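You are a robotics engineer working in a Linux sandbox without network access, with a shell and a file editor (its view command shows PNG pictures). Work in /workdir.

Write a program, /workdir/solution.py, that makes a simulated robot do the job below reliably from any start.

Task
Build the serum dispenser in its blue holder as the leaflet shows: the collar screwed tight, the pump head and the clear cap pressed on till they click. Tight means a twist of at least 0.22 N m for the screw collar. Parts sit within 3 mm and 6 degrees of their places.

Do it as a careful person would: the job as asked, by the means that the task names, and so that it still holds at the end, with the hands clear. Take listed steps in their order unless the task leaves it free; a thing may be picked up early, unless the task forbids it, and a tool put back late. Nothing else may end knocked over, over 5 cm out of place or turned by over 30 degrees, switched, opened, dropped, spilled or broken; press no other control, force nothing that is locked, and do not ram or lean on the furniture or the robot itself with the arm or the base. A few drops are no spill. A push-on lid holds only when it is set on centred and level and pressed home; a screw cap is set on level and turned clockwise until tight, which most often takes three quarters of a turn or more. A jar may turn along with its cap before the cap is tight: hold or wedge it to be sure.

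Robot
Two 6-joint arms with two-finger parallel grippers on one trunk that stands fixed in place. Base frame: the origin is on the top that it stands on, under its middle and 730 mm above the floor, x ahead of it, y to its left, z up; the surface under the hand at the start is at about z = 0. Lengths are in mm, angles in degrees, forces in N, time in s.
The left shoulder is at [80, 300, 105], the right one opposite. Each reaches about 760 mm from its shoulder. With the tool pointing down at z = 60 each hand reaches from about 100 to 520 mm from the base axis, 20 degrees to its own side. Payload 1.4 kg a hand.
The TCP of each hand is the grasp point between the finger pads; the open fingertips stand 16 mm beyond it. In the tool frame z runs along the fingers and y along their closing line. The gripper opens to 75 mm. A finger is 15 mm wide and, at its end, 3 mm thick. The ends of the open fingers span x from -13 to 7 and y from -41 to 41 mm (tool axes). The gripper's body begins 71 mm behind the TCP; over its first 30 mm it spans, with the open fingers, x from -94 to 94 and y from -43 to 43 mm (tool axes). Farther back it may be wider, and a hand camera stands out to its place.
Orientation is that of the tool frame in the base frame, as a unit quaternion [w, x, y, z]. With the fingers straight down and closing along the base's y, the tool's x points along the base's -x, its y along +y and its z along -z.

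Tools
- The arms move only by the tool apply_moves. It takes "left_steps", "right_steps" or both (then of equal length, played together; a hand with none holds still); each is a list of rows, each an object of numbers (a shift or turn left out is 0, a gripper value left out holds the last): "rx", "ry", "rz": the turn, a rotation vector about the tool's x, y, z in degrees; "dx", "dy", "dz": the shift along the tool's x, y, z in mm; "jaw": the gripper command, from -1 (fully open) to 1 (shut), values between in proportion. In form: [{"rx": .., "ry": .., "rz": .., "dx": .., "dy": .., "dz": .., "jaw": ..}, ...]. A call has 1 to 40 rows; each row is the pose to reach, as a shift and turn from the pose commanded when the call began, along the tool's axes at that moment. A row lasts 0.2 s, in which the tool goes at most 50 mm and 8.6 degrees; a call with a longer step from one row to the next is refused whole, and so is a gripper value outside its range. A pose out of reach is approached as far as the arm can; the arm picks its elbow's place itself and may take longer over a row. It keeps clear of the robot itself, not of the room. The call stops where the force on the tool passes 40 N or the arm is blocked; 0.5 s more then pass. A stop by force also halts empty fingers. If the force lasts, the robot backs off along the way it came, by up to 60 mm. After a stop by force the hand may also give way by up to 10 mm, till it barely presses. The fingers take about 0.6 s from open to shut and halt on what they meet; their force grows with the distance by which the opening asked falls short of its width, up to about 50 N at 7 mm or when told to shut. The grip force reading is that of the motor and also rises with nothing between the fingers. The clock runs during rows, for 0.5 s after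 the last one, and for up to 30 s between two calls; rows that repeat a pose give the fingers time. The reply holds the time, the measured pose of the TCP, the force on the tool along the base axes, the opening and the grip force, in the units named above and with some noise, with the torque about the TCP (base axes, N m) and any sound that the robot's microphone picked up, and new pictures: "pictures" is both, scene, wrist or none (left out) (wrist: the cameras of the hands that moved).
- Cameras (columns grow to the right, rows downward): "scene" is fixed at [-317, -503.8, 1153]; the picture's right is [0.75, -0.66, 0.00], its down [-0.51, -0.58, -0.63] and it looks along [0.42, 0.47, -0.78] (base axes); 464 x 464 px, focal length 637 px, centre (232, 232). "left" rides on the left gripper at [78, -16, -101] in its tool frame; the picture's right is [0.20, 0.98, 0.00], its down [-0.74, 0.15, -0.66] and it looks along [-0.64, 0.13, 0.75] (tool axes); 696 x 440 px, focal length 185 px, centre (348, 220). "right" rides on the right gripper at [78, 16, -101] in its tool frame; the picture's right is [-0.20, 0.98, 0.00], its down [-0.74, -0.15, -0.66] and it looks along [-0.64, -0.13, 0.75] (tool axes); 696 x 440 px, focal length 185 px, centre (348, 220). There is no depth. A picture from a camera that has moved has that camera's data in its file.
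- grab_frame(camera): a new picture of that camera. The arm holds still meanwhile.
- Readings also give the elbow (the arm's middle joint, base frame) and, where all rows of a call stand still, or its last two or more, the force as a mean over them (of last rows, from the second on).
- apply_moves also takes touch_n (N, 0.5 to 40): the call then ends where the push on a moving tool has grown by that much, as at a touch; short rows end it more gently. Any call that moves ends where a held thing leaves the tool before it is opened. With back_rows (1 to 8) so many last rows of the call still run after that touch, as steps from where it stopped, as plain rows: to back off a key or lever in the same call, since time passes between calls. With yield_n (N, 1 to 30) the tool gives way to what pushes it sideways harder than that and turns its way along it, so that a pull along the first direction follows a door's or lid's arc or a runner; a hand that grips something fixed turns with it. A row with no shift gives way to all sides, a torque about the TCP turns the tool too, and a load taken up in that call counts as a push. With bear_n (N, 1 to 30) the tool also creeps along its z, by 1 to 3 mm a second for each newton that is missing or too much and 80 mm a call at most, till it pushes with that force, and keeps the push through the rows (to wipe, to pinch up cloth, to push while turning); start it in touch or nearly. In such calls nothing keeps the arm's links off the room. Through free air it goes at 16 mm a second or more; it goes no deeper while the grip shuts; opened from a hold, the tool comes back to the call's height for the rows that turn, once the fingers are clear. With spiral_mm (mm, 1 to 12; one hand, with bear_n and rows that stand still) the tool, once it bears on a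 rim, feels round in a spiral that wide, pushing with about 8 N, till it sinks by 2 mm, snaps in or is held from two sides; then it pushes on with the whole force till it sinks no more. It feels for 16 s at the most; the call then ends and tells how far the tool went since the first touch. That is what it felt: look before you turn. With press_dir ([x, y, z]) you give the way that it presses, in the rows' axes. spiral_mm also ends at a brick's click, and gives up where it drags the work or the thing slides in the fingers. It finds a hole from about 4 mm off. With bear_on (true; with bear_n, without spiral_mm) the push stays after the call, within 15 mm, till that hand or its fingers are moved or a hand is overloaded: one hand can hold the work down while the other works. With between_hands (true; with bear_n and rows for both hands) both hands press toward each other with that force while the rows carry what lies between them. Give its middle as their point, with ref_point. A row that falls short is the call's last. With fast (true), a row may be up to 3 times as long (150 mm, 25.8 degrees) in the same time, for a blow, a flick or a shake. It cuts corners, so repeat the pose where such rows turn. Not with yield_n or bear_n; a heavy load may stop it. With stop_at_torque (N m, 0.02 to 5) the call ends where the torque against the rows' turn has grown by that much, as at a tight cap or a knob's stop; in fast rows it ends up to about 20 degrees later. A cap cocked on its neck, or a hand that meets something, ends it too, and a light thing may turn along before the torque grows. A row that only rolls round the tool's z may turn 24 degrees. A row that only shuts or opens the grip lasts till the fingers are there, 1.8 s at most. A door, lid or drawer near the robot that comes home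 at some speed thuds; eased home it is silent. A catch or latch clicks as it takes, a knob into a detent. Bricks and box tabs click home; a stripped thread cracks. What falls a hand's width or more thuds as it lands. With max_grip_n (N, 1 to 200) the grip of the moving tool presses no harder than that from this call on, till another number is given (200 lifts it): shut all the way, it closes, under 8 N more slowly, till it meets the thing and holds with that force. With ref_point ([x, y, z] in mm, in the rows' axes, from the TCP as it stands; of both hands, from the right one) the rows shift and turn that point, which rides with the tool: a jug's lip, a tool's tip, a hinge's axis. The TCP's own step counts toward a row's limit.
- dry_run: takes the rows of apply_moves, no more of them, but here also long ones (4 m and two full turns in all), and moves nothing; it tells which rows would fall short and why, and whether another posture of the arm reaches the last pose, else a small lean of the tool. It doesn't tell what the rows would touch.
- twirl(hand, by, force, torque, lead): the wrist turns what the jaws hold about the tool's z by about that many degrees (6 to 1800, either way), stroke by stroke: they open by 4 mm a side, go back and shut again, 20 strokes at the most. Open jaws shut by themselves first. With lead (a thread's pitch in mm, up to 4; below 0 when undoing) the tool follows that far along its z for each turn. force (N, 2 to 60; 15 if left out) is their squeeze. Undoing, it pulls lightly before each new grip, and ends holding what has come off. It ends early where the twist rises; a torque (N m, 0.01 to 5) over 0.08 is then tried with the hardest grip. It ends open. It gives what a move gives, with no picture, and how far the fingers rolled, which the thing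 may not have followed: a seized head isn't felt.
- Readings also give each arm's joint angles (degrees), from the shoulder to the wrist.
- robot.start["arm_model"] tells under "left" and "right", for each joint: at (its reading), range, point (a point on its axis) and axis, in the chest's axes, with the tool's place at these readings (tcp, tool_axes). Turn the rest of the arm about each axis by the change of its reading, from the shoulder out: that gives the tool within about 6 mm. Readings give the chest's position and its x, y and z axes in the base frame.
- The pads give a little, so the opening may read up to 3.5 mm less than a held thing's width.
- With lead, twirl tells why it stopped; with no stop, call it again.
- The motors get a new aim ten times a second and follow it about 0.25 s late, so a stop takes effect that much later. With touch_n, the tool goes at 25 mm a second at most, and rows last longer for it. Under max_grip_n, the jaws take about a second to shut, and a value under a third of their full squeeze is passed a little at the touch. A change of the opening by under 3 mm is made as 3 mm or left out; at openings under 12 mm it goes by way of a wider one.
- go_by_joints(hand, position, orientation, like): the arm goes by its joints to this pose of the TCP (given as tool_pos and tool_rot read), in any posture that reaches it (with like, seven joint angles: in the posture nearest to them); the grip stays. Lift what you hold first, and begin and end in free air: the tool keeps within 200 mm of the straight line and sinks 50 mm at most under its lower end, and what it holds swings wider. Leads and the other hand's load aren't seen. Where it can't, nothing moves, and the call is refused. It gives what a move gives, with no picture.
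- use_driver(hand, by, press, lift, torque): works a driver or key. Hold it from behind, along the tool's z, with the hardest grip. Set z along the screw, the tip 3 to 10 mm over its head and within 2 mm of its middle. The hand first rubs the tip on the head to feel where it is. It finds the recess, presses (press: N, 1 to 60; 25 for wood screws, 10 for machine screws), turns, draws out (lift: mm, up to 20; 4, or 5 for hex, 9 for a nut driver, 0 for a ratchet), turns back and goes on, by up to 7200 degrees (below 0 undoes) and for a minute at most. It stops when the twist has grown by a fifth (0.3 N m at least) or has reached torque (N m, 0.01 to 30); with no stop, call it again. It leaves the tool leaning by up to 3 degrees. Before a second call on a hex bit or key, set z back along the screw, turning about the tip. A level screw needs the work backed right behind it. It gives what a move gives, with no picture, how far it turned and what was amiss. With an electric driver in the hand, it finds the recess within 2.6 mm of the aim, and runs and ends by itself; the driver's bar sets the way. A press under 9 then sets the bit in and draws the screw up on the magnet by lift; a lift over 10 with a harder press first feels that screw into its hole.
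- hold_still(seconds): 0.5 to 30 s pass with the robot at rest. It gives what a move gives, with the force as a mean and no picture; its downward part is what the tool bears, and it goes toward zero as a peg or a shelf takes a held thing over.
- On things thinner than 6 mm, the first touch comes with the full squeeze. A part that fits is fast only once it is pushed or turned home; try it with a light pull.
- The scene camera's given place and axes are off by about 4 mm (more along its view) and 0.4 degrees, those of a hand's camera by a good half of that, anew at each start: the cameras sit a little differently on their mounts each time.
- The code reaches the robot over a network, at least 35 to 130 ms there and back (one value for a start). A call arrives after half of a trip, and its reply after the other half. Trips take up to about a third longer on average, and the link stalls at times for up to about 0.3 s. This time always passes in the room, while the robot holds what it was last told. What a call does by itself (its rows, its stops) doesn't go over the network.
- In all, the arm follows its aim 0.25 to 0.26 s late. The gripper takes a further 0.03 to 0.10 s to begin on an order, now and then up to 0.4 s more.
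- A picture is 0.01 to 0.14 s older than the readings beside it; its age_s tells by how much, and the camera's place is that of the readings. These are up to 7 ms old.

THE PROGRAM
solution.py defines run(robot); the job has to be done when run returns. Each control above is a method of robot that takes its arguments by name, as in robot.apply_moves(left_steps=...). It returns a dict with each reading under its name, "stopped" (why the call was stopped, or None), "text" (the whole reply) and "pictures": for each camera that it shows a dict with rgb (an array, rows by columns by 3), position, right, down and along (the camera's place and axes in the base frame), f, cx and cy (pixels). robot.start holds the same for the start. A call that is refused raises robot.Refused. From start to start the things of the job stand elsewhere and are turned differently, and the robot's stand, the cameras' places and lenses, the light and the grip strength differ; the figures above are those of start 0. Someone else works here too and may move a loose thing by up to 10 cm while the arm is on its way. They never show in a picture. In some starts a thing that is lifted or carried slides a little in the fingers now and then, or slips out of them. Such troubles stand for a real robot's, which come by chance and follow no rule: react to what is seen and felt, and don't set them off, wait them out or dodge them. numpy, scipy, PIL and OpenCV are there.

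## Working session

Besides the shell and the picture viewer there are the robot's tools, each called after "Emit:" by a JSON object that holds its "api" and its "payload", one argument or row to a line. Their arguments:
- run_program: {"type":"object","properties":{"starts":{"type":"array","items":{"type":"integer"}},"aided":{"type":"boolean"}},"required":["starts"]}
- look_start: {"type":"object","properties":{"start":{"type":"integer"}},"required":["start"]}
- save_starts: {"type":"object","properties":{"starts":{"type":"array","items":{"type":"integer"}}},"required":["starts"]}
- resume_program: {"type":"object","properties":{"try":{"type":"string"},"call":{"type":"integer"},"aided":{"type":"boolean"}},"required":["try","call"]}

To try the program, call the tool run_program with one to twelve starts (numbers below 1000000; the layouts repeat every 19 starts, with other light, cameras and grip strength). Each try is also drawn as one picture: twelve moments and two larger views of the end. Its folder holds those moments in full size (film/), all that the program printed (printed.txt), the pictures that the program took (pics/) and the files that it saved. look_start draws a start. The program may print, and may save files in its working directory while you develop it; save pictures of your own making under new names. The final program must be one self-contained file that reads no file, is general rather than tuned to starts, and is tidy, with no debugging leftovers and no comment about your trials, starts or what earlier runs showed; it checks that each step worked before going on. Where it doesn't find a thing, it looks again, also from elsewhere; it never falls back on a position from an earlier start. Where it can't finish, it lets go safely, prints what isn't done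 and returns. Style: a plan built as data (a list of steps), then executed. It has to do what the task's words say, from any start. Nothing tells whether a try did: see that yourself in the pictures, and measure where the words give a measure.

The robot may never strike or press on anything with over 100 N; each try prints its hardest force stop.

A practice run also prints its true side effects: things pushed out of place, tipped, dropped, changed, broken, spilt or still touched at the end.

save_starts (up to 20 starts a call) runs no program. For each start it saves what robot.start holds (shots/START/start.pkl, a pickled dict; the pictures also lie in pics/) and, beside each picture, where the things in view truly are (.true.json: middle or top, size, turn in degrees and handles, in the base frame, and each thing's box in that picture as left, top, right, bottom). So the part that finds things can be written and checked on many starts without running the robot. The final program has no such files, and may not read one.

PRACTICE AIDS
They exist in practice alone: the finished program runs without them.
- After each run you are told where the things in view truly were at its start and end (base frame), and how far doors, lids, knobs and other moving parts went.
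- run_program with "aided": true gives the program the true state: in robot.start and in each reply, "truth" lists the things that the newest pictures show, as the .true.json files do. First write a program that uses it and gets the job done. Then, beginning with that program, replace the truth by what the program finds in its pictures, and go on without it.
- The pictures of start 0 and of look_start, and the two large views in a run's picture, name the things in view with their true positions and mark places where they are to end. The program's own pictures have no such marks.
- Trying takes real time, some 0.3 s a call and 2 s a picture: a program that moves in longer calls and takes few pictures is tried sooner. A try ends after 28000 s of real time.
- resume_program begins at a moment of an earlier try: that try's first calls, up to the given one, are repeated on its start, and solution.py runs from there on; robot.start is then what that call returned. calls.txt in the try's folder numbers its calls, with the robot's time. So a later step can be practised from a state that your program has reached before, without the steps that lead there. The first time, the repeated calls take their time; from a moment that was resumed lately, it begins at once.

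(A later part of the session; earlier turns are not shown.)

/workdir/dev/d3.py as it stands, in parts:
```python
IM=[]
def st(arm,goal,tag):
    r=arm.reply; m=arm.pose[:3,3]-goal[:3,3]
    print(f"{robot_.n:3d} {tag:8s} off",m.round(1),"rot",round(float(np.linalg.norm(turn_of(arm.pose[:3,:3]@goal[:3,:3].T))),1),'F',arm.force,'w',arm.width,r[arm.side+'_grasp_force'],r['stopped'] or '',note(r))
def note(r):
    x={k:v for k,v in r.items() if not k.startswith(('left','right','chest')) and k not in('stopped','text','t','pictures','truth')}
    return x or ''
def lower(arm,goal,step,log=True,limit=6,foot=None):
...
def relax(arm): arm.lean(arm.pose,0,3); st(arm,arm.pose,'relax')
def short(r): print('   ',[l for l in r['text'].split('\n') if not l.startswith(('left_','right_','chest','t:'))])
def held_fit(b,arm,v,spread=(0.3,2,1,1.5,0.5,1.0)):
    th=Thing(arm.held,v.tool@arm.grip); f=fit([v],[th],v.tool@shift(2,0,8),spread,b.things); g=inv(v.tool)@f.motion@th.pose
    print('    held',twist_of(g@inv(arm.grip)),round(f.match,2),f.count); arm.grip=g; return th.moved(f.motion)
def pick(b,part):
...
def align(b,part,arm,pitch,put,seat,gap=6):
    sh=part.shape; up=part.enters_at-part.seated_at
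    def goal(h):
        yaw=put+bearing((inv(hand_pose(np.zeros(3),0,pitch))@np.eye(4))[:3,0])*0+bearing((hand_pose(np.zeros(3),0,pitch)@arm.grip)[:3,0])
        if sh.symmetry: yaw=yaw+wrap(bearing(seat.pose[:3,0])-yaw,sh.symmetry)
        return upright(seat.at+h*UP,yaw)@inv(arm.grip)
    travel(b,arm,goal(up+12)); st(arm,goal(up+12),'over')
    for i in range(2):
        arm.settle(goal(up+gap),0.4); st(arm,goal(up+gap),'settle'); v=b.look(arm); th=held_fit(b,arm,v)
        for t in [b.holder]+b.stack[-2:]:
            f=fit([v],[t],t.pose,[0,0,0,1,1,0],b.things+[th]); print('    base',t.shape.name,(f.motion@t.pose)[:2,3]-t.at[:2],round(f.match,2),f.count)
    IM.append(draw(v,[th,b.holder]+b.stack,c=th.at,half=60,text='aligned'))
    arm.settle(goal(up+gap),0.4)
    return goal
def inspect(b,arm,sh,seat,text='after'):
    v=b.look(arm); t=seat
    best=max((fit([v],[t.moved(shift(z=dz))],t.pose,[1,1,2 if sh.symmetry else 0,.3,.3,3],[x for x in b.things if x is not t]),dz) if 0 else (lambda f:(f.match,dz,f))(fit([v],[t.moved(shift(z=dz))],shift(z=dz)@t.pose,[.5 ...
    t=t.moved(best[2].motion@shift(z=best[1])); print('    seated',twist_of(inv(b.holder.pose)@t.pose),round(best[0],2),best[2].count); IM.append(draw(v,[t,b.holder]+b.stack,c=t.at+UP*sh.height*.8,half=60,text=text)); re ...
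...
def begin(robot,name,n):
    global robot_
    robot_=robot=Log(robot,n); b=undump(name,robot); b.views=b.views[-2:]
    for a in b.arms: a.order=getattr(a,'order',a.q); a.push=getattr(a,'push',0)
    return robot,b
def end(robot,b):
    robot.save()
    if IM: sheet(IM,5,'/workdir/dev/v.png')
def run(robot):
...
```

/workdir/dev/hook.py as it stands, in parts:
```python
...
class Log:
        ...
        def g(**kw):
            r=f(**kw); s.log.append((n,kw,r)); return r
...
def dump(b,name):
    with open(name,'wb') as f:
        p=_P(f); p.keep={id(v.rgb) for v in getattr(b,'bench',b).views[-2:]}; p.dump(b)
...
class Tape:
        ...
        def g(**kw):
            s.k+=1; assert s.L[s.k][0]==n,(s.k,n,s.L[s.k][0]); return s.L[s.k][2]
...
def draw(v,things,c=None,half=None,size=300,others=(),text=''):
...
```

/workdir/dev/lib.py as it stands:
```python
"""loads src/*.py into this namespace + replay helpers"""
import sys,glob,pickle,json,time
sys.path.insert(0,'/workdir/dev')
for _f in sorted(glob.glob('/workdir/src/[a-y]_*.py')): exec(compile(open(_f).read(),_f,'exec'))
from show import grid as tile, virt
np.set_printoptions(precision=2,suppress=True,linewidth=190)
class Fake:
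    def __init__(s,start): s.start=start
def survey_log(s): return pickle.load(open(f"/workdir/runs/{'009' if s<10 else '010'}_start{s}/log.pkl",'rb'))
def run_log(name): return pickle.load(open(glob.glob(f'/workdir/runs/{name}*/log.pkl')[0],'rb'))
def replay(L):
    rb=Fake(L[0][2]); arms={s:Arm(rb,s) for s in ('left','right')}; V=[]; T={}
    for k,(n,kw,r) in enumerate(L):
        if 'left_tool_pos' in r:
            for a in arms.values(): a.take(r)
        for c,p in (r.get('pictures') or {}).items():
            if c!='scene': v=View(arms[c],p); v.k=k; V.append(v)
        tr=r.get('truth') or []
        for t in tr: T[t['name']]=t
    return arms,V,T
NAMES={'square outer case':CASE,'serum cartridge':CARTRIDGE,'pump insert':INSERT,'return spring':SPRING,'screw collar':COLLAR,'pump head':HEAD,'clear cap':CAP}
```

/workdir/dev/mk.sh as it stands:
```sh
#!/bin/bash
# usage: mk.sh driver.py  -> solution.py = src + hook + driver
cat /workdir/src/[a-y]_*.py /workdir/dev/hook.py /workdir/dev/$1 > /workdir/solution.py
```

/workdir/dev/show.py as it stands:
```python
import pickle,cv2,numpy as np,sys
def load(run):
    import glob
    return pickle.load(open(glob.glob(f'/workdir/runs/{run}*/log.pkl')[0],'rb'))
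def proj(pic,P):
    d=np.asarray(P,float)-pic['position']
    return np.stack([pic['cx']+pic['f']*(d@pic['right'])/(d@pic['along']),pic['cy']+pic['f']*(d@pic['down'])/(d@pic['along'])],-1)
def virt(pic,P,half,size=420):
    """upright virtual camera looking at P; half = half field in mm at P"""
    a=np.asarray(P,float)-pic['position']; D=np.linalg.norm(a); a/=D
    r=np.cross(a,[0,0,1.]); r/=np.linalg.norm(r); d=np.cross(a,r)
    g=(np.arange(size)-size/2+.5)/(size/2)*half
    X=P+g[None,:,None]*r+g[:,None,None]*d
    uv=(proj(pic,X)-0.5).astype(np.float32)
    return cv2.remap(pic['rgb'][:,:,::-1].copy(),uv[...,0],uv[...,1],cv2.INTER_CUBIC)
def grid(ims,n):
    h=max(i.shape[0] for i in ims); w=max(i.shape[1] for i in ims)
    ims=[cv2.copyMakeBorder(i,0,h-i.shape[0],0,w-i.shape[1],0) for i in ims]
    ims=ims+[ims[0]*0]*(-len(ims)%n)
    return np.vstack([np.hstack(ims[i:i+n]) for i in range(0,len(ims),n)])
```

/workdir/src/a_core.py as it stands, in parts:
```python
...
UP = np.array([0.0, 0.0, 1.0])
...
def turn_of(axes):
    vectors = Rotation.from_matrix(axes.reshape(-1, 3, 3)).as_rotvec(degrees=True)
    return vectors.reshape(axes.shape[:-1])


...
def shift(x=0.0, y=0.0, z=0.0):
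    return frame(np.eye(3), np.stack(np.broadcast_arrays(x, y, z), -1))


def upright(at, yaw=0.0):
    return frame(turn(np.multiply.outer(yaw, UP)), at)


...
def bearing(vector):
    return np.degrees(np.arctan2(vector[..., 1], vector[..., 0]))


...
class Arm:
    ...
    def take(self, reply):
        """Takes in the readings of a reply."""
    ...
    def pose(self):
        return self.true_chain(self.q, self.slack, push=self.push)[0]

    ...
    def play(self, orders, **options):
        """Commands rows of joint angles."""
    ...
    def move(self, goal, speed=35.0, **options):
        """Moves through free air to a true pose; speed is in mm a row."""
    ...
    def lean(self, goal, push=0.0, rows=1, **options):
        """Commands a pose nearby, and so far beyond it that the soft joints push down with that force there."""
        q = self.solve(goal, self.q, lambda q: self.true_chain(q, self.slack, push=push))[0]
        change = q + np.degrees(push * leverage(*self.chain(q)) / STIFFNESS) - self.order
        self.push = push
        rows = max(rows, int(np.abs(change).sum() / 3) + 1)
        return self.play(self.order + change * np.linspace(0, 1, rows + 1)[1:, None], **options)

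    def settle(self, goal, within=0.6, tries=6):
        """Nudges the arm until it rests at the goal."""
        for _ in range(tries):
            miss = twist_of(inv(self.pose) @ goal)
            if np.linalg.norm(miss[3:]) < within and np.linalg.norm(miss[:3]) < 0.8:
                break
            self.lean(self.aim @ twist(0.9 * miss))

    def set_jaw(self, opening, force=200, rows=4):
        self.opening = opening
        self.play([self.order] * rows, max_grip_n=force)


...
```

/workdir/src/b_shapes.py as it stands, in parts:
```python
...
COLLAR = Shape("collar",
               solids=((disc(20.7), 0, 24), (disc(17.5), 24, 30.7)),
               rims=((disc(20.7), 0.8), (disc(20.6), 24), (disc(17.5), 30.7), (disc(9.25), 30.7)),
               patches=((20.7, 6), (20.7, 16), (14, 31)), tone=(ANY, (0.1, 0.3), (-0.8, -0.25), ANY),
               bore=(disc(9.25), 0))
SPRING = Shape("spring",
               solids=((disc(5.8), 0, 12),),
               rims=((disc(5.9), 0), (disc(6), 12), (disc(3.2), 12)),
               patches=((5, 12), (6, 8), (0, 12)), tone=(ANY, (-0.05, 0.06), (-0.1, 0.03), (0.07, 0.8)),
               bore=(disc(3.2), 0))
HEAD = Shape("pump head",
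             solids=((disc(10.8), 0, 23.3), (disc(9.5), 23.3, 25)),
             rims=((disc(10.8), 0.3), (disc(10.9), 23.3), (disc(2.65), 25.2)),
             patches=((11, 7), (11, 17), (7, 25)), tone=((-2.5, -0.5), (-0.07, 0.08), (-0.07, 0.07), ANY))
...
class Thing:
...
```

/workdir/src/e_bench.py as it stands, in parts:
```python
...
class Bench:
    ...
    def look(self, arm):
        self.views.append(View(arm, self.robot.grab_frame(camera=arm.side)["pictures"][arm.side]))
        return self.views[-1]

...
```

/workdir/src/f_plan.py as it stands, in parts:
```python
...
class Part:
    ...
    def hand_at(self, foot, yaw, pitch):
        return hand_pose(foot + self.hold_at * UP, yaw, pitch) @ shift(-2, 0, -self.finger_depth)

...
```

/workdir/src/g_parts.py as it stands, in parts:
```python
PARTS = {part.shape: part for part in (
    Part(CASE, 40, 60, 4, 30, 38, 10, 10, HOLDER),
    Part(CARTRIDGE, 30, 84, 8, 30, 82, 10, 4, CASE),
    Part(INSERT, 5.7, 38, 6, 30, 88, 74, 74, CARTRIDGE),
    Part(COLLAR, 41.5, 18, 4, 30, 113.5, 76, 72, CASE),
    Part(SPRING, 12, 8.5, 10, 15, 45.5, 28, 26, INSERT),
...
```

View /workdir/dev/v.png

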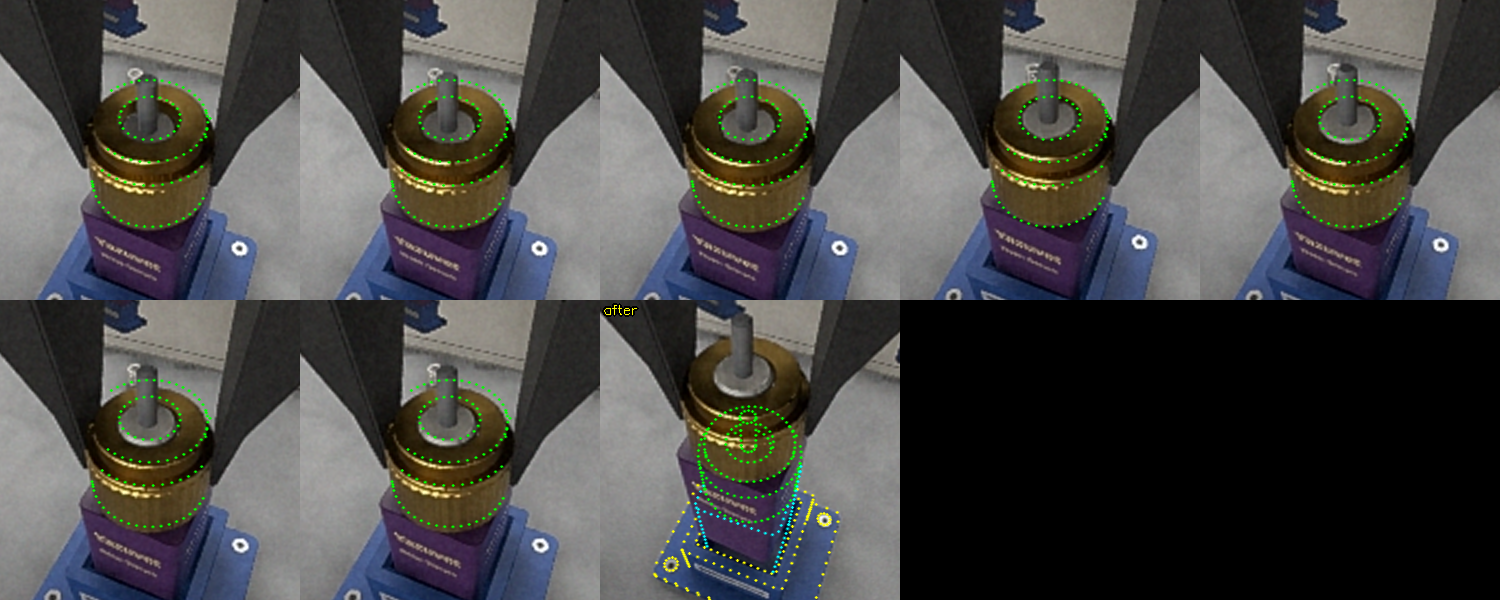

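```bash
cd /workdir && python3 - <<'E'
p='dev/d2.py'; s=open(p).read()
s=s.replace("\n    return robot,b","\n    for a in b.arms:\n        q=a.q; a.take(robot.start)\n        if np.abs(q-a.q).max()>1: a.order=a.q\n    return robot,b")
open(p,'w').write(s)
E
cp dev/d2.py dev/d3.py && cat >> dev/d3.py <<'E'
def run(robot):
    robot,b=begin(robot,'/workdir/runs/019_start0/ck_280.pkl',408)
    try:
        part=PARTS[COLLAR]; arm=b.arms[0]; total=660; arm.set_jaw(54)
        ax=b.stack[0].at; about=lambda a: upright(ax,a)@shift(*-ax)
        yaw=bearing(ax-arm.foot); tight=False
        H=lambda a: part.hand_at(ax+72*UP,yaw+a,5)
        for stroke in range(3):
            a=60; arm.move(H(a)); arm.settle(H(a)); arm.set_jaw(0,25,7); home=arm.pose
            while a>-60:
                a-=5; total+=5; g=about(a-60)@home; g=shift(z=arm.pose[2,3]-g[2,3])@g; arm.lean(g,4,2)
                lag=(arm.order-arm.q); T=arm.reply['left_ft_torque']
                print(robot.n,total,'z %.1f'%arm.pose[2,3],'lag6 %.2f'%lag[5],'yawlag %.2f'%turn_of(arm.pose[:3,:3]@g[:3,:3].T)[2],'Tz',T[2],'off',(arm.pose[:2,3]-g[:2,3]).round(1),arm.force.round(0),arm.width,note(arm.reply))
                if T[2]>0.4: tight=True; break
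            arm.lean(arm.pose,0,2); arm.set_jaw(54)
            if tight: break
        v=b.look(arm); IM.append(draw(v,[Thing(COLLAR,v.tool@arm.grip)],half=50))
        arm.held=None; arm.move(shift(z=part.hover)@arm.pose,10)
        b.stack.append(inspect(b,arm,COLLAR,Thing(COLLAR,b.stack[0].pose@shift(z=72))))
        dump(b,f'ck_{robot.n}.pkl')
    finally: end(robot,b)
E
dev/mk.sh d3.py
```

```text
(no output)
```

Emit:
{"api": "resume_program", "payload": {
  "try": "020_start0",
  "call": 408
}}

```text
start 0: the program ran to its end; ended at 604 s after 32 calls; force stops 0; side effects: none; picture: runs/021_start0/film.png
truly, at the start (base frame, mm): square outer case middle [242.0, 213.0, 41.0], turned -89.0 degrees; serum cartridge middle [118.0, 113.0, 44.0], turned 7.0 degrees; pump insert middle [361.0, 222.0, 23.0], turned 62.0 degrees; return spring middle [393.0, 171.0, 6.0], turned -150.0 degrees; screw collar middle [144.0, -23.0, 15.0], turned -16.0 degrees; pump head middle [175.0, 184.0, 13.0], turned 78.0 degrees; clear cap middle [277.0, -43.0, 21.0], turned 34.0 degrees; yellow hose plug middle [289.0, -185.0, 7.0], turned 180.0 degrees; black hose plug middle [243.0, -185.0, 7.0], turned 180.0 degrees; white hose plug middle [197.0, -185.0, 7.0], turned 180.0 degrees; pump stand middle [230.0, 290.0, 7.0], turned -90.0 degrees; red hose plug middle [151.0, -185.0, 7.0], turned 180.0 degrees; serum dispenser leaflet middle [523.0, 107.0, 133.0], turned -89.0 degrees; hose chart middle [547.0, -550.0, 114.0], turned -90.0 degrees
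truly, at the end (base frame, mm): square outer case middle [250.0, 100.0, 51.0], turned 176.0 degrees; pump insert middle [250.0, 100.0, 111.0], turned 15.0 degrees; return spring middle [393.0, 171.0, 6.0], turned -150.0 degrees; screw collar middle [250.0, 100.0, 97.0], turned 2.0 degrees; pump head middle [175.0, 184.0, 13.0], turned 78.0 degrees; clear cap middle [277.0, -43.0, 21.0], turned 34.0 degrees; pump stand middle [230.0, 290.0, 7.0], turned -90.0 degrees; serum dispenser leaflet middle [523.0, 107.0, 133.0], turned -89.0 degrees; yellow hose plug middle [289.0, -185.0, 7.0], turned 180.0 degrees; red hose plug middle [151.0, -185.0, 7.0], turned 180.0 degrees; hose chart middle [547.0, -550.0, 114.0], turned -90.0 degrees
418 665 z 104.5 lag6 -0.38 yawlag 0.65 Tz 0.04 off [1.  0.4] [ 1. -2.  3.] 40.7 
419 670 z 104.3 lag6 -0.86 yawlag 0.89 Tz 0.05 off [0.  0.1] [-1.  2. -0.] 40.7 
420 675 z 104.2 lag6 -0.60 yawlag 0.72 Tz 0.07 off [0.5 0. ] [ 1. -1.  3.] 40.7 
421 680 z 104.2 lag6 -0.74 yawlag 0.90 Tz 0.08 off [0.8 0.1] [ 1. -1.  4.] 40.7 
422 685 z 104.1 lag6 -0.57 yawlag 0.83 Tz 0.09 off [0.9 0.4] [-0. -0.  3.] 40.7 
423 690 z 104.4 lag6 -0.73 yawlag 0.85 Tz 0.05 off [ 0.7 -0.4] [ 2. -2.  4.] 40.7 
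424 695 z 104.2 lag6 -0.82 yawlag 0.97 Tz 0.06 off [ 0.7 -0.2] [-1.  0.  2.] 40.7 
425 700 z 104.3 lag6 -0.68 yawlag 0.80 Tz 0.0 off [ 0.6 -0.3] [0. 0. 2.] 40.7 
426 705 z 104.2 lag6 -0.70 yawlag 0.83 Tz 0.13 off [ 0.6 -0.3] [-2.  1.  0.] 40.7 
427 710 z 104.0 lag6 -0.82 yawlag 0.86 Tz 0.08 off [ 0.7 -0.4] [-0. -0.  2.] 40.7 
428 715 z 103.9 lag6 -0.74 yawlag 0.85 Tz 0.06 off [ 0.8 -0.2] [ 1. -0.  3.] 40.7 
429 720 z 103.9 lag6 -0.88 yawlag 1.02 Tz 0.12 off [0.9 0. ] [-1. -0.  1.] 40.7 
430 725 z 103.9 lag6 -1.12 yawlag 1.20 Tz 0.09 off [ 0.7 -0.3] [0. 1. 0.] 40.7 
431 730 z 103.8 lag6 -1.47 yawlag 1.53 Tz 0.12 off [ 0.5 -0.6] [ 1. -0.  4.] 40.7 
432 735 z 103.8 lag6 -1.73 yawlag 1.81 Tz 0.16 off [ 0.5 -0.7] [ 1. -1.  3.] 40.7 
433 740 z 103.4 lag6 -1.72 yawlag 2.07 Tz 0.31 off [ 1.6 -0.6] [ 1. -3.  6.] 40.6 
434 745 z 103.5 lag6 -2.29 yawlag 2.61 Tz 0.32 off [ 1.  -1.1] [ 1. -1.  2.] 40.0 
435 750 z 103.5 lag6 -3.90 yawlag 4.33 Tz 0.52 off [ 1.  -1.4] [ 0. -1.  3.] 40.0 
    seated [ 1.06  0.09  1.18 -0.48 -0.19 82.16] 0.76 138
```

```bash
cd /workdir && ls runs/021_start0/*.pkl && python3 - <<'E'
p='dev/d2.py'; s=open(p).read()
s=s.replace("for t in [b.holder]+b.stack[-2:]:","for t in [b.holder]+b.stack[-3:]:")
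open(p,'w').write(s)
E
cp dev/d2.py dev/d3.py && cat >> dev/d3.py <<'E'
def run(robot):
    robot,b=begin(robot,'/workdir/runs/021_start0/ck_440.pkl',440)
    try:
        part=PARTS[SPRING]; b.stack[-1].pose=b.stack[0].pose@shift(z=72); b.stack[-2].pose=b.stack[0].pose@shift(z=78)
        arm,pitch,put,seat=pick(b,part); goal=align(b,part,arm,pitch,put,seat,4); dump(b,f'ck_{robot.n}.pkl')
        lower(arm,goal(-1),2.5,limit=6); v=b.look(arm); IM.append(draw(v,[held_fit(b,arm,v,(.3,2,1,1.5,.5,3))],half=30,text='down')); relax(arm)
        arm.held=None; arm.set_jaw(part.opening); arm.move(shift(z=part.hover)@arm.pose,10)
        b.stack.append(inspect(b,arm,part.shape,seat)); dump(b,f'ck_{robot.n}.pkl')
    finally: end(robot,b)
E
sed -i 's/half=60/half=36/g' dev/d3.py; dev/mk.sh d3.py
```

```text
runs/021_start0/ck_440.pkl
runs/021_start0/log.pkl
```

Emit:
{"api": "resume_program", "payload": {
  "try": "021_start0",
  "call": 440
}}

```text
start 0: the program ran to its end; ended at 660 s after 49 calls; force stops 0; side effects: none; picture: runs/022_start0/film.png
truly, at the start (base frame, mm): square outer case middle [242.0, 213.0, 41.0], turned -89.0 degrees; serum cartridge middle [118.0, 113.0, 44.0], turned 7.0 degrees; pump insert middle [361.0, 222.0, 23.0], turned 62.0 degrees; return spring middle [393.0, 171.0, 6.0], turned -150.0 degrees; screw collar middle [144.0, -23.0, 15.0], turned -16.0 degrees; pump head middle [175.0, 184.0, 13.0], turned 78.0 degrees; clear cap middle [277.0, -43.0, 21.0], turned 34.0 degrees; yellow hose plug middle [289.0, -185.0, 7.0], turned 180.0 degrees; black hose plug middle [243.0, -185.0, 7.0], turned 180.0 degrees; white hose plug middle [197.0, -185.0, 7.0], turned 180.0 degrees; pump stand middle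 [230.0, 290.0, 7.0], turned -90.0 degrees; red hose plug middle [151.0, -185.0, 7.0], turned 180.0 degrees; serum dispenser leaflet middle [523.0, 107.0, 133.0], turned -89.0 degrees; hose chart middle [547.0, -550.0, 114.0], turned -90.0 degrees
truly, at the end (base frame, mm): 
== spring left 20.0 -0.1809317009784941 -46.49135743006486
443 hover    off [ 1.5 -1.   3. ] rot 0.6 F [ 0.4 -1.   0.7] w 30.0 0.2  
449 settle   off [-0.1  0.2  0.5] rot 0.2 F [-0.6 -0.6  0.3] w 30.0 0.0  
    see [-0.   -0.    0.    0.45 -0.24  0.  ] 0.95 43
459 at       off [ 4.1 -1.6 -0. ] rot 0.9 F [-4.5  1.   0. ] w 30.0 0.1  
460 shut     off [ 5.1 -1.4 -0.5] rot 1.0 F [-1.4  0.7 -0.2] w 10.8 14.1  
    see [ 0.   -0.   -0.    0.2   0.11 -0.  ] 0.71 16
    axis in tool [6.65 1.63 7.71]
    held [ 0.06 -1.36 -0.39 -0.25 -0.47  0.67] 0.74 19
466 over     off [ 0.5 -0.6  0.9] rot 0.4 F [ 0.6 -0.2  0.4] w 10.8 13.8  
472 settle   off [-0.3  0.4  1. ] rot 0.3 F [-1.7  0.8 -2.5] w 10.8 13.3  
    held [ 0.1   1.51 -0.4  -0.76  0.06  0.81] 0.64 19
    base holder [-0.15  0.27] 0.87 173
    base cartridge [0. 0.] 0.0 0
    base pump insert [0.75 0.56] 0.93 46
    base collar [0.29 0.36] 0.81 137
477 settle   off [-0.1  0.   0.4] rot 0.3 F [ 0.9 -1.1  1.9] w 10.8 13.6  
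    held [ 0.09  0.06 -0.35 -0.25  0.08  0.28] 0.7 19
    base holder [0.25 0.67] 0.87 173
    base cartridge [0. 0.] 0.0 0
    base pump insert [1.05 0.99] 0.91 46
    base collar [0.66 0.73] 0.79 136
479 ld 0.0 foot  136.7 off [-0.1  0.   1.2] rot 0.3 F [0.2 0.4 0.3] w 10.8 13.7  
480 ld 0.8 foot  134.5 off [-0.6  0.6  0.3] rot 0.5 F [ 0.8 -1.3  1.5] w 10.8 13.7  
481 ld 1.0 foot  132.6 off [-0.9  0.4  0.7] rot 0.8 F [-0.1 -0.4  0.6] w 10.8 13.9  
482 ld 1.4 foot  132.6 off [-0.1  0.6  2.5] rot 0.7 F [-0.5 -1.2  5.5] w 10.8 13.7  
483 ld 3.0 foot  132.6 off [-0.4  0.9  2.5] rot 0.5 F [-0.1 -0.1  4.4] w 10.8 14.1  
484 ld 4.7 foot  132.7 off [-0.6  0.5  2.6] rot 0.7 F [-1.3  1.9  4. ] w 10.8 13.9  
    held [ 0.07  0.21 -0.22 -0.95  0.29  1.46] 0.82 19
486 relax    off [0. 0. 0.] rot 0.0 F [ 1.  -0.4 -0.1] w 10.8 13.9  
    seated [  0.31  -0.48   1.18  -1.17  -0.53 112.84] 0.5 27
```

```bash
cd /workdir && head -12 runs/022_start0/printed.txt; ls runs/022_start0/*.pkl
```

```text
== spring left 20.0 -0.1809317009784941 -46.49135743006486
443 hover    off [ 1.5 -1.   3. ] rot 0.6 F [ 0.4 -1.   0.7] w 30.0 0.2  
449 settle   off [-0.1  0.2  0.5] rot 0.2 F [-0.6 -0.6  0.3] w 30.0 0.0  
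    see [-0.   -0.    0.    0.45 -0.24  0.  ] 0.95 43
459 at       off [ 4.1 -1.6 -0. ] rot 0.9 F [-4.5  1.   0. ] w 30.0 0.1  
460 shut     off [ 5.1 -1.4 -0.5] rot 1.0 F [-1.4  0.7 -0.2] w 10.8 14.1  
    see [ 0.   -0.   -0.    0.2   0.11 -0.  ] 0.71 16
    axis in tool [6.65 1.63 7.71]
    held [ 0.06 -1.36 -0.39 -0.25 -0.47  0.67] 0.74 19
466 over     off [ 0.5 -0.6  0.9] rot 0.4 F [ 0.6 -0.2  0.4] w 10.8 13.8  
472 settle   off [-0.3  0.4  1. ] rot 0.3 F [-1.7  0.8 -2.5] w 10.8 13.3  
    held [ 0.1   1.51 -0.4  -0.76  0.06  0.81] 0.64 19
runs/022_start0/ck_478.pkl
runs/022_start0/ck_489.pkl
runs/022_start0/log.pkl
```

View /workdir/dev/v.png

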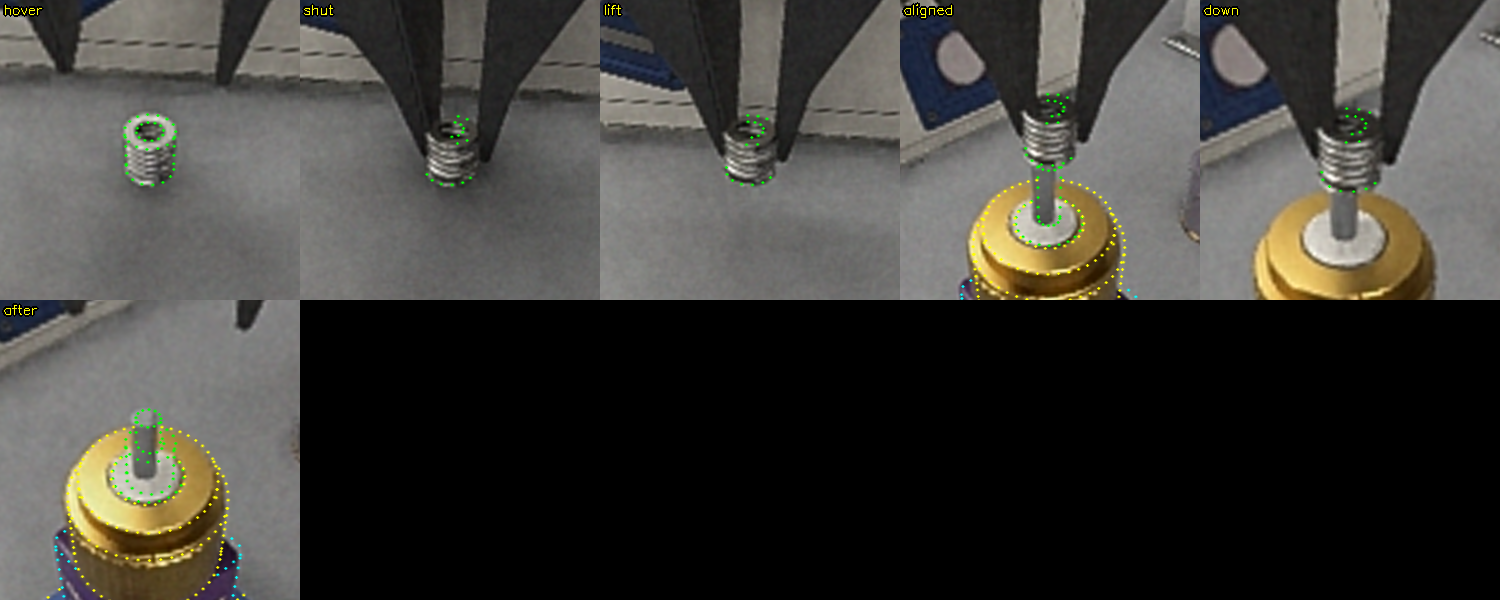

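```bash
cd /workdir && cat > dev/k5.py <<'E'
from lib import *
run,a,b=sys.argv[1],int(sys.argv[2]),int(sys.argv[3]); side=sys.argv[4] if len(sys.argv)>4 else 'left'
L=run_log(run)
for k,(n,kw,r) in list(enumerate(L))[a:b]:
    if n=='apply_moves' and side+'_steps' in kw: s=kw[side+'_steps'][-1]; print(k,np.array([s[x] for x in ('rx','ry','rz','dx','dy','dz')]),r[side+'_tool_pos'],r[side+'_contact_force'],r['stopped'])
    else: print(k,n)
E
cd dev; python3 k5.py 022 9 22
```

```text
9 [ 0.28 -0.01  0.06 -0.64 -0.73 -0.79] [390.6, 167.7, 49.1] [-0.6, -0.6, 0.3] None
10 grab_frame
11 [-0.14 -0.39 -0.79  3.77 -0.25 10.85] [392.1, 167.1, 39.6] [0.6, -0.1, 0.6] None
12 [-0.06  0.21  0.03  4.62  0.41  9.34] [391.2, 166.9, 31.0] [0.2, 0.3, 1.0] None
13 [-0.18  0.75  0.23  7.16  0.3   9.32] [388.4, 168.4, 20.4] [-0.4, 0.1, 1.2] None
14 [ 0.25 -0.36  0.22 -1.91 -0.96  0.45] [388.4, 167.3, 20.5] [-1.6, 1.4, 0.0] None
15 [ 0.05 -0.31  0.13 -2.   -0.53  0.34] [388.6, 167.7, 20.3] [-0.1, -0.1, 2.1] None
16 [ 0.15 -0.31  0.09 -1.95 -0.79  0.13] [389.5, 166.9, 20.4] [-5.3, 2.2, 4.9] None
17 [ 0.15 -0.31  0.05 -1.02 -0.46 -0.14] [389.5, 166.6, 20.5] [-1.7, 0.5, 2.8] None
18 [ 0.16 -0.19 -0.   -0.86 -0.54 -0.11] [389.8, 166.6, 20.6] [-1.3, 1.0, 0.0] None
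19 [ 0.03 -0.19 -0.04 -0.7  -0.17 -0.08] [394.8, 165.2, 21.1] [-4.5, 1.0, 0.0] None
20 [-0.  0.  0.  0.  0.  0.] [395.6, 165.0, 20.6] [-1.4, 0.7, -0.2] None
21 grab_frame
```

View /workdir/runs/022_start0/film.png

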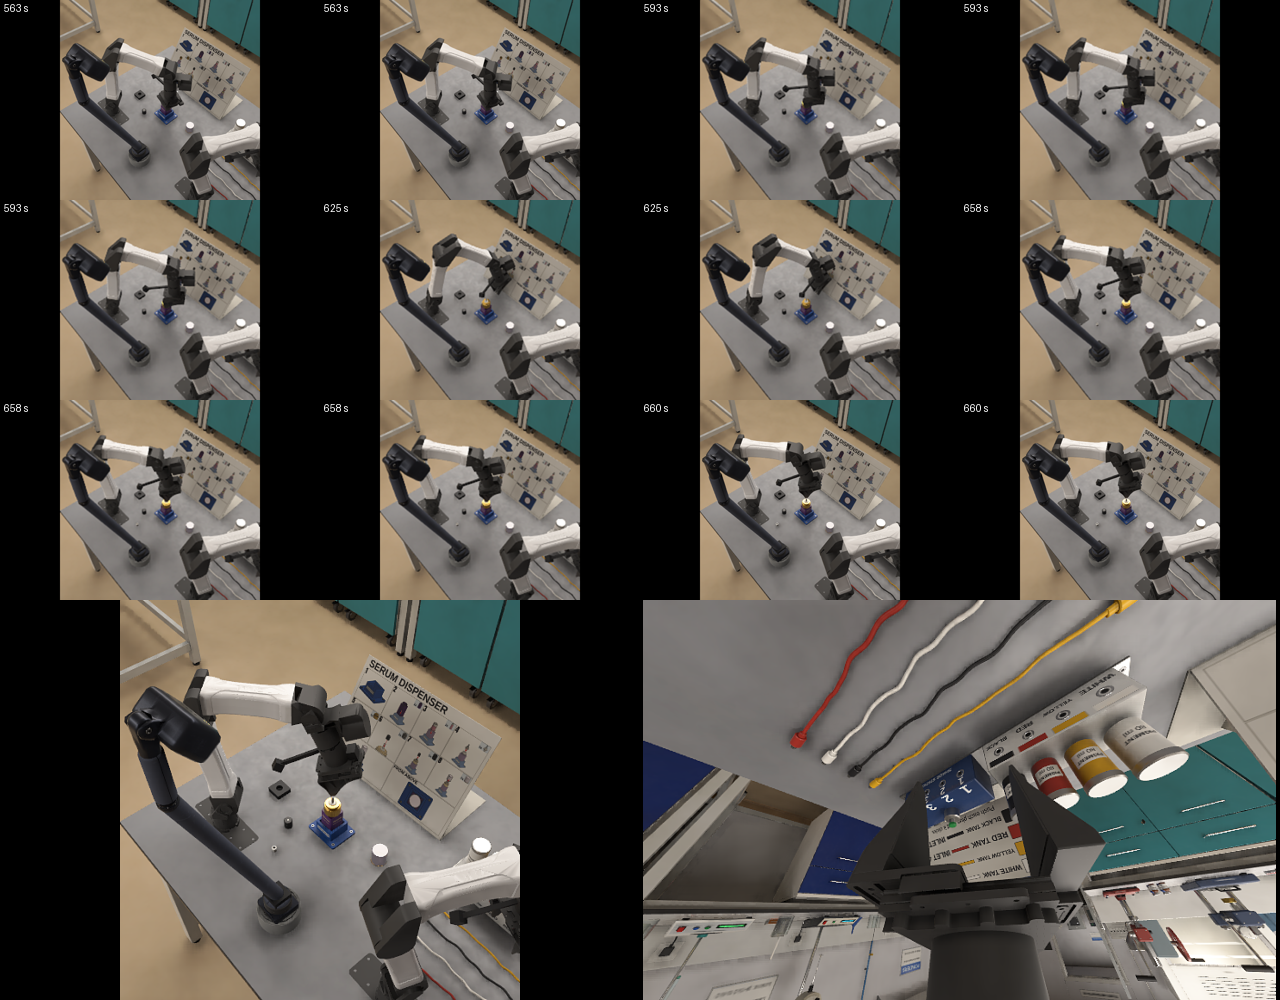

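```bash
cd /workdir && cp dev/d2.py dev/d3.py && cat >> dev/d3.py <<'E'
def run(robot):
    robot,b=begin(robot,'/workdir/runs/022_start0/ck_478.pkl',478)
    try:
        part=PARTS[SPRING]; arm=b.arms[0]; G=arm.pose
        r=arm.play([arm.order]*5,bear_n=4,spiral_mm=3,press_dir=list(map(float,-UP@arm.pose[:3,:3]))); short(arm.reply); st(arm,G,'spiral'); print((arm.pose@arm.grip)[:3,3],arm.reply['t'],robot.start['t'])
        v=b.look(arm); IM.append(draw(v,[held_fit(b,arm,v,(.3,2,1,1.5,.5,3))],half=30,text='down'))
    finally: end(robot,b)
E
dev/mk.sh d3.py
```

```text
(no output)
```

Emit:
{"api": "resume_program", "payload": {
  "try": "022_start0",
  "call": 478
}}

```text
start 0: the program ran to its end; ended at 667 s after 2 calls; force stops 0; side effects: sd spring is still touched; picture: runs/023_start0/film.png
truly, at the start (base frame, mm): square outer case middle [242.0, 213.0, 41.0], turned -89.0 degrees; serum cartridge middle [118.0, 113.0, 44.0], turned 7.0 degrees; pump insert middle [361.0, 222.0, 23.0], turned 62.0 degrees; return spring middle [393.0, 171.0, 6.0], turned -150.0 degrees; screw collar middle [144.0, -23.0, 15.0], turned -16.0 degrees; pump head middle [175.0, 184.0, 13.0], turned 78.0 degrees; clear cap middle [277.0, -43.0, 21.0], turned 34.0 degrees; yellow hose plug middle [289.0, -185.0, 7.0], turned 180.0 degrees; black hose plug middle [243.0, -185.0, 7.0], turned 180.0 degrees; white hose plug middle [197.0, -185.0, 7.0], turned 180.0 degrees; pump stand middle [230.0, 290.0, 7.0], turned -90.0 degrees; red hose plug middle [151.0, -185.0, 7.0], turned 180.0 degrees; serum dispenser leaflet middle [523.0, 107.0, 133.0], turned -89.0 degrees; hose chart middle [547.0, -550.0, 114.0], turned -90.0 degrees
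truly, at the end (base frame, mm): square outer case middle [250.0, 100.0, 51.0], turned 179.0 degrees; pump insert middle [250.0, 100.0, 111.0], turned 18.0 degrees; return spring middle [250.0, 100.0, 121.0], turned 152.0 degrees; screw collar middle [250.0, 100.0, 97.0], turned 4.0 degrees; pump head middle [175.0, 184.0, 13.0], turned 78.0 degrees; clear cap middle [277.0, -43.0, 21.0], turned 34.0 degrees; pump stand middle [230.0, 290.0, 7.0], turned -90.0 degrees; serum dispenser leaflet middle [523.0, 107.0, 133.0], turned -89.0 degrees; black hose plug middle [243.0, -185.0, 7.0], turned 180.0 degrees; yellow hose plug middle [289.0, -185.0, 7.0], turned 180.0 degrees; white hose plug middle [197.0, -185.0, 7.0], turned 180.0 degrees; red hose plug middle [151.0, -185.0, 7.0], turned 180.0 degrees; hose chart middle [547.0, -550.0, 114.0], turned -90.0 degrees
    ["left joints allow a turn about the tool's z of: [120.0, -120.0]", 'the left tool went since the first touch: [3.0, 0.1, -19.1]', 'stopped in row 5 (left hand): it sank and bears again, or is held from two sides; the commanded pose is now the measured one']
479 spiral   off [  3.3  -1.3 -24.4] rot 2.6 F [ 0.1 -0.2 -0.4] w 10.8 14.0 stopped in row 5 (left hand): it sank and bears again, or is held from two sides; the commanded pose is now the measured one {'the left tool went since the first touch': [3.0, 0.1, -19.1], 'stopped in row 5 (left hand)': 'it sank and bears again, or is held from two sides; the commanded pose is now the measured one'}
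[249.08 103.65 113.21] 666.7 648.1
    held [-0.01  0.42 -0.    0.06 -0.28 -0.73] 0.86 9
```

View /workdir/dev/v.png

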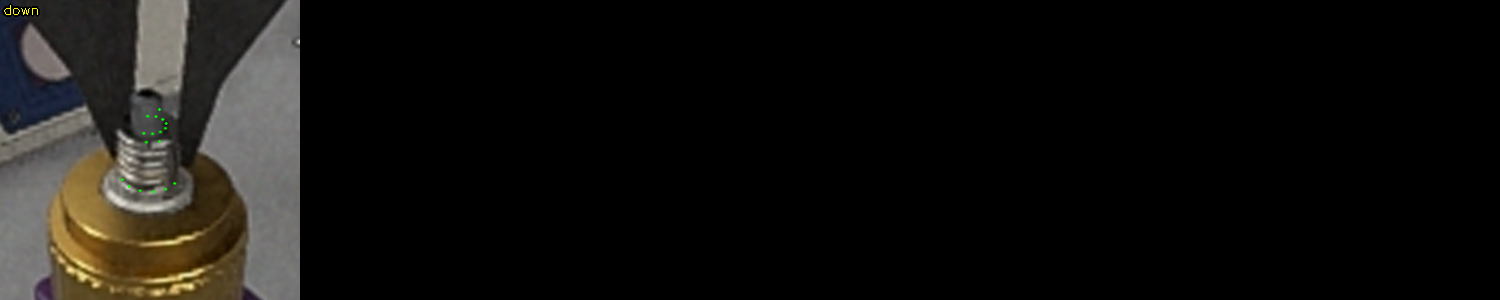

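```bash
cd /workdir && cp dev/d2.py dev/d3.py && cat >> dev/d3.py <<'E'
def run(robot):
    robot,b=begin(robot,'/workdir/runs/022_start0/ck_478.pkl',480)
    try:
        part=PARTS[SPRING]; arm=b.arms[0]
        arm.held=None; arm.set_jaw(part.opening); arm.move(shift(z=35)@arm.pose,10)
        b.stack.append(inspect(b,arm,part.shape,Thing(SPRING,b.stack[0].pose@shift(z=104))))
        part=PARTS[HEAD]
        arm,pitch,put,seat=pick(b,part); goal=align(b,part,arm,pitch,put,seat,4); dump(b,f'ck_{robot.n}.pkl')
        lower(arm,goal(-4),2.5,limit=5); v=b.look(arm); IM.append(draw(v,[held_fit(b,arm,v,(.3,2,1,1.5,.5,3))],half=30,text='down')); relax(arm)
        dump(b,f'ck_{robot.n}.pkl')
    finally: end(robot,b)
E
sed -i 's/half=60/half=40/g' dev/d3.py; dev/mk.sh d3.py
```

```text
(no output)
```

Emit:
{"api": "resume_program", "payload": {
  "try": "023_start0",
  "call": 480
}}

```text
start 0: the program ran to its end; ended at 718 s after 42 calls; force stops 0; side effects: sd head is still touched; picture: runs/024_start0/film.png
truly, at the start (base frame, mm): square outer case middle [242.0, 213.0, 41.0], turned -89.0 degrees; serum cartridge middle [118.0, 113.0, 44.0], turned 7.0 degrees; pump insert middle [361.0, 222.0, 23.0], turned 62.0 degrees; return spring middle [393.0, 171.0, 6.0], turned -150.0 degrees; screw collar middle [144.0, -23.0, 15.0], turned -16.0 degrees; pump head middle [175.0, 184.0, 13.0], turned 78.0 degrees; clear cap middle [277.0, -43.0, 21.0], turned 34.0 degrees; yellow hose plug middle [289.0, -185.0, 7.0], turned 180.0 degrees; black hose plug middle [243.0, -185.0, 7.0], turned 180.0 degrees; white hose plug middle [197.0, -185.0, 7.0], turned 180.0 degrees; pump stand middle [230.0, 290.0, 7.0], turned -90.0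 degrees; red hose plug middle [151.0, -185.0, 7.0], turned 180.0 degrees; serum dispenser leaflet middle [523.0, 107.0, 133.0], turned -89.0 degrees; hose chart middle [547.0, -550.0, 114.0], turned -90.0 degrees
truly, at the end (base frame, mm): square outer case middle [250.0, 100.0, 51.0], turned -176.0 degrees; pump insert middle [250.0, 100.0, 111.0], turned 22.0 degrees; return spring middle [250.0, 100.0, 120.0], turned 165.0 degrees; screw collar middle [250.0, 100.0, 97.0], turned 9.0 degrees; pump head middle [250.0, 100.0, 137.0], turned 17.0 degrees; clear cap middle [277.0, -43.0, 21.0], turned 34.0 degrees; pump stand middle [230.0, 290.0, 7.0], turned -90.0 degrees; black hose plug middle [243.0, -185.0, 7.0], turned 180.0 degrees; yellow hose plug middle [289.0, -185.0, 7.0], turned 180.0 degrees; serum dispenser leaflet middle [523.0, 107.0, 133.0], turned -89.0 degrees; white hose plug middle [197.0, -185.0, 7.0], turned 180.0 degrees; red hose plug middle [151.0, -185.0, 7.0], turned 180.0 degrees; hose chart middle [547.0, -550.0, 114.0], turned -90.0 degrees
    seated [ -0.12  -0.44   1.18  -0.84   0.09 107.58] 0.74 23
== pump head left 7.5 14.046503791303259 -46.50045167440084
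487 hover    off [0.  0.2 0.2] rot 0.4 F [-0.5 -0.5  1.1] w 39.8 0.1  
487 settle   off [0.  0.2 0.2] rot 0.4 F [-0.5 -0.5  1.1] w 39.8 0.1  
    see [-0.    0.   -0.    0.51  0.25  0.  ] 0.96 67
492 at       off [-0.3 -0.   0.1] rot 0.4 F [ 1.6 -2.4  1.1] w 39.8 0.0  
493 shut     off [-1.   0.8 -1.3] rot 0.2 F [1.  0.4 0.3] w 20.8 49.7  
    see [-0.    0.   -0.    0.53  2.18  0.  ] 0.93 31
    axis in tool [0.21 0.76 4.64]
    held [ 0.1  -0.11 -0.14  0.4  -0.07 -0.61] 0.9 31
500 over     off [ 0.9 -0.4 -1.8] rot 0.3 F [ 0.1  1.9 -1.8] w 20.8 50.3  
504 settle   off [-0.1 -0.2  0.2] rot 0.2 F [-0.6  1.4  0.6] w 20.8 49.9  
    held [ 0.06 -0.01 -0.08  0.13 -0.04 -0.21] 0.93 30
    base holder [0.55 0.59] 0.86 172
    base pump insert [1.01 0.36] 0.64 23
    base collar [1.09 0.38] 0.71 130
    base spring [0.52 0.36] 0.75 22
511 settle   off [ 0.1 -0.  -0.2] rot 0.1 F [ 0.   0.3 -0.6] w 20.8 50.0  
    held [ 0.02 -0.17 -0.02  0.   -0.   -0.02] 0.94 30
    base holder [0.17 0.2 ] 0.87 172
    base pump insert [0.9  0.14] 0.74 22
    base collar [0.94 0.24] 0.74 130
    base spring [0.52 0.22] 0.56 22
513 ld 0.0 foot  135.8 off [ 0.8 -0.9  0.8] rot 0.3 F [-0.1 -1.1  0.3] w 20.8 50.1  
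514 ld 0.5 foot  133.5 off [ 0.8 -0.4  0.3] rot 0.3 F [ 0.7 -1.3  1.2] w 20.8 50.3  
515 ld 0.7 foot  130.5 off [ 0.7 -0.5 -0.6] rot 0.2 F [-0.6  0.   0.1] w 20.8 49.8  
516 ld 0.3 foot  128.2 off [ 0.4 -0.4  0.3] rot 0.1 F [ 1.8 -2.4  2.1] w 20.8 49.9  
517 ld 0.5 foot  127.1 off [1.4 0.1 1.3] rot 0.3 F [0.3 0.1 1.5] w 20.8 50.2  
518 ld 1.4 foot  126.0 off [1.4 0.3 1.4] rot 0.7 F [1.  0.1 4.1] w 20.8 49.5  
519 ld 2.3 foot  125.8 off [1.3 0.1 2.3] rot 0.6 F [0.7 0.3 3.9] w 20.8 50.4  
520 ld 3.8 foot  125.7 off [1.5 0.1 2.4] rot 0.7 F [0.1 0.  4.6] w 20.8 49.9  
    held [ 0.05 -0.32 -0.07  0.34 -0.05 -0.51] 0.99 33
522 relax    off [0. 0. 0.] rot 0.0 F [ 3.  -3.1  3.4] w 20.8 50.6
```

View /workdir/dev/v.png

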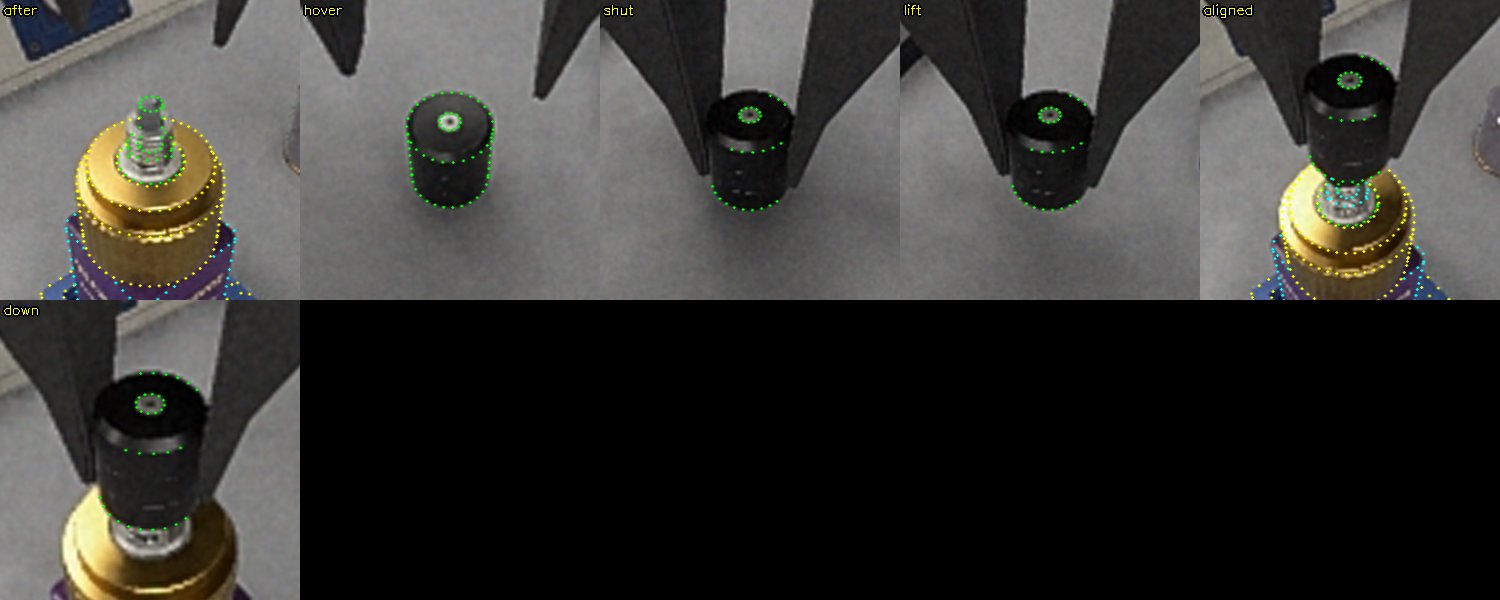

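```bash
cd /workdir && cp dev/d2.py dev/d3.py && cat >> dev/d3.py <<'E'
def run(robot):
    robot,b=begin(robot,'/workdir/runs/024_start0/ck_522.pkl',522)
    try:
        part=PARTS[HEAD]; arm=b.arms[0]; b.stack[-1].pose=b.stack[0].pose@shift(z=104)
        lower(arm,shift(z=-20)@arm.pose,3.5,limit=30); v=b.look(arm); IM.append(draw(v,[held_fit(b,arm,v,(.3,2,1,1.5,.5,3))],half=30,text='down')); relax(arm); print((arm.pose@arm.grip)[:3,3])
        dump(b,f'ck_{robot.n}.pkl')
        arm.held=None; arm.set_jaw(part.opening); arm.move(shift(z=35)@arm.pose,10)
        b.stack.append(inspect(b,arm,part.shape,Thing(HEAD,b.stack[0].pose@shift(z=110))))
        dump(b,f'ck_{robot.n}.pkl')
    finally: end(robot,b)
E
sed -i 's/half=60/half=40/g' dev/d3.py; dev/mk.sh d3.py
```

```text
(no output)
```

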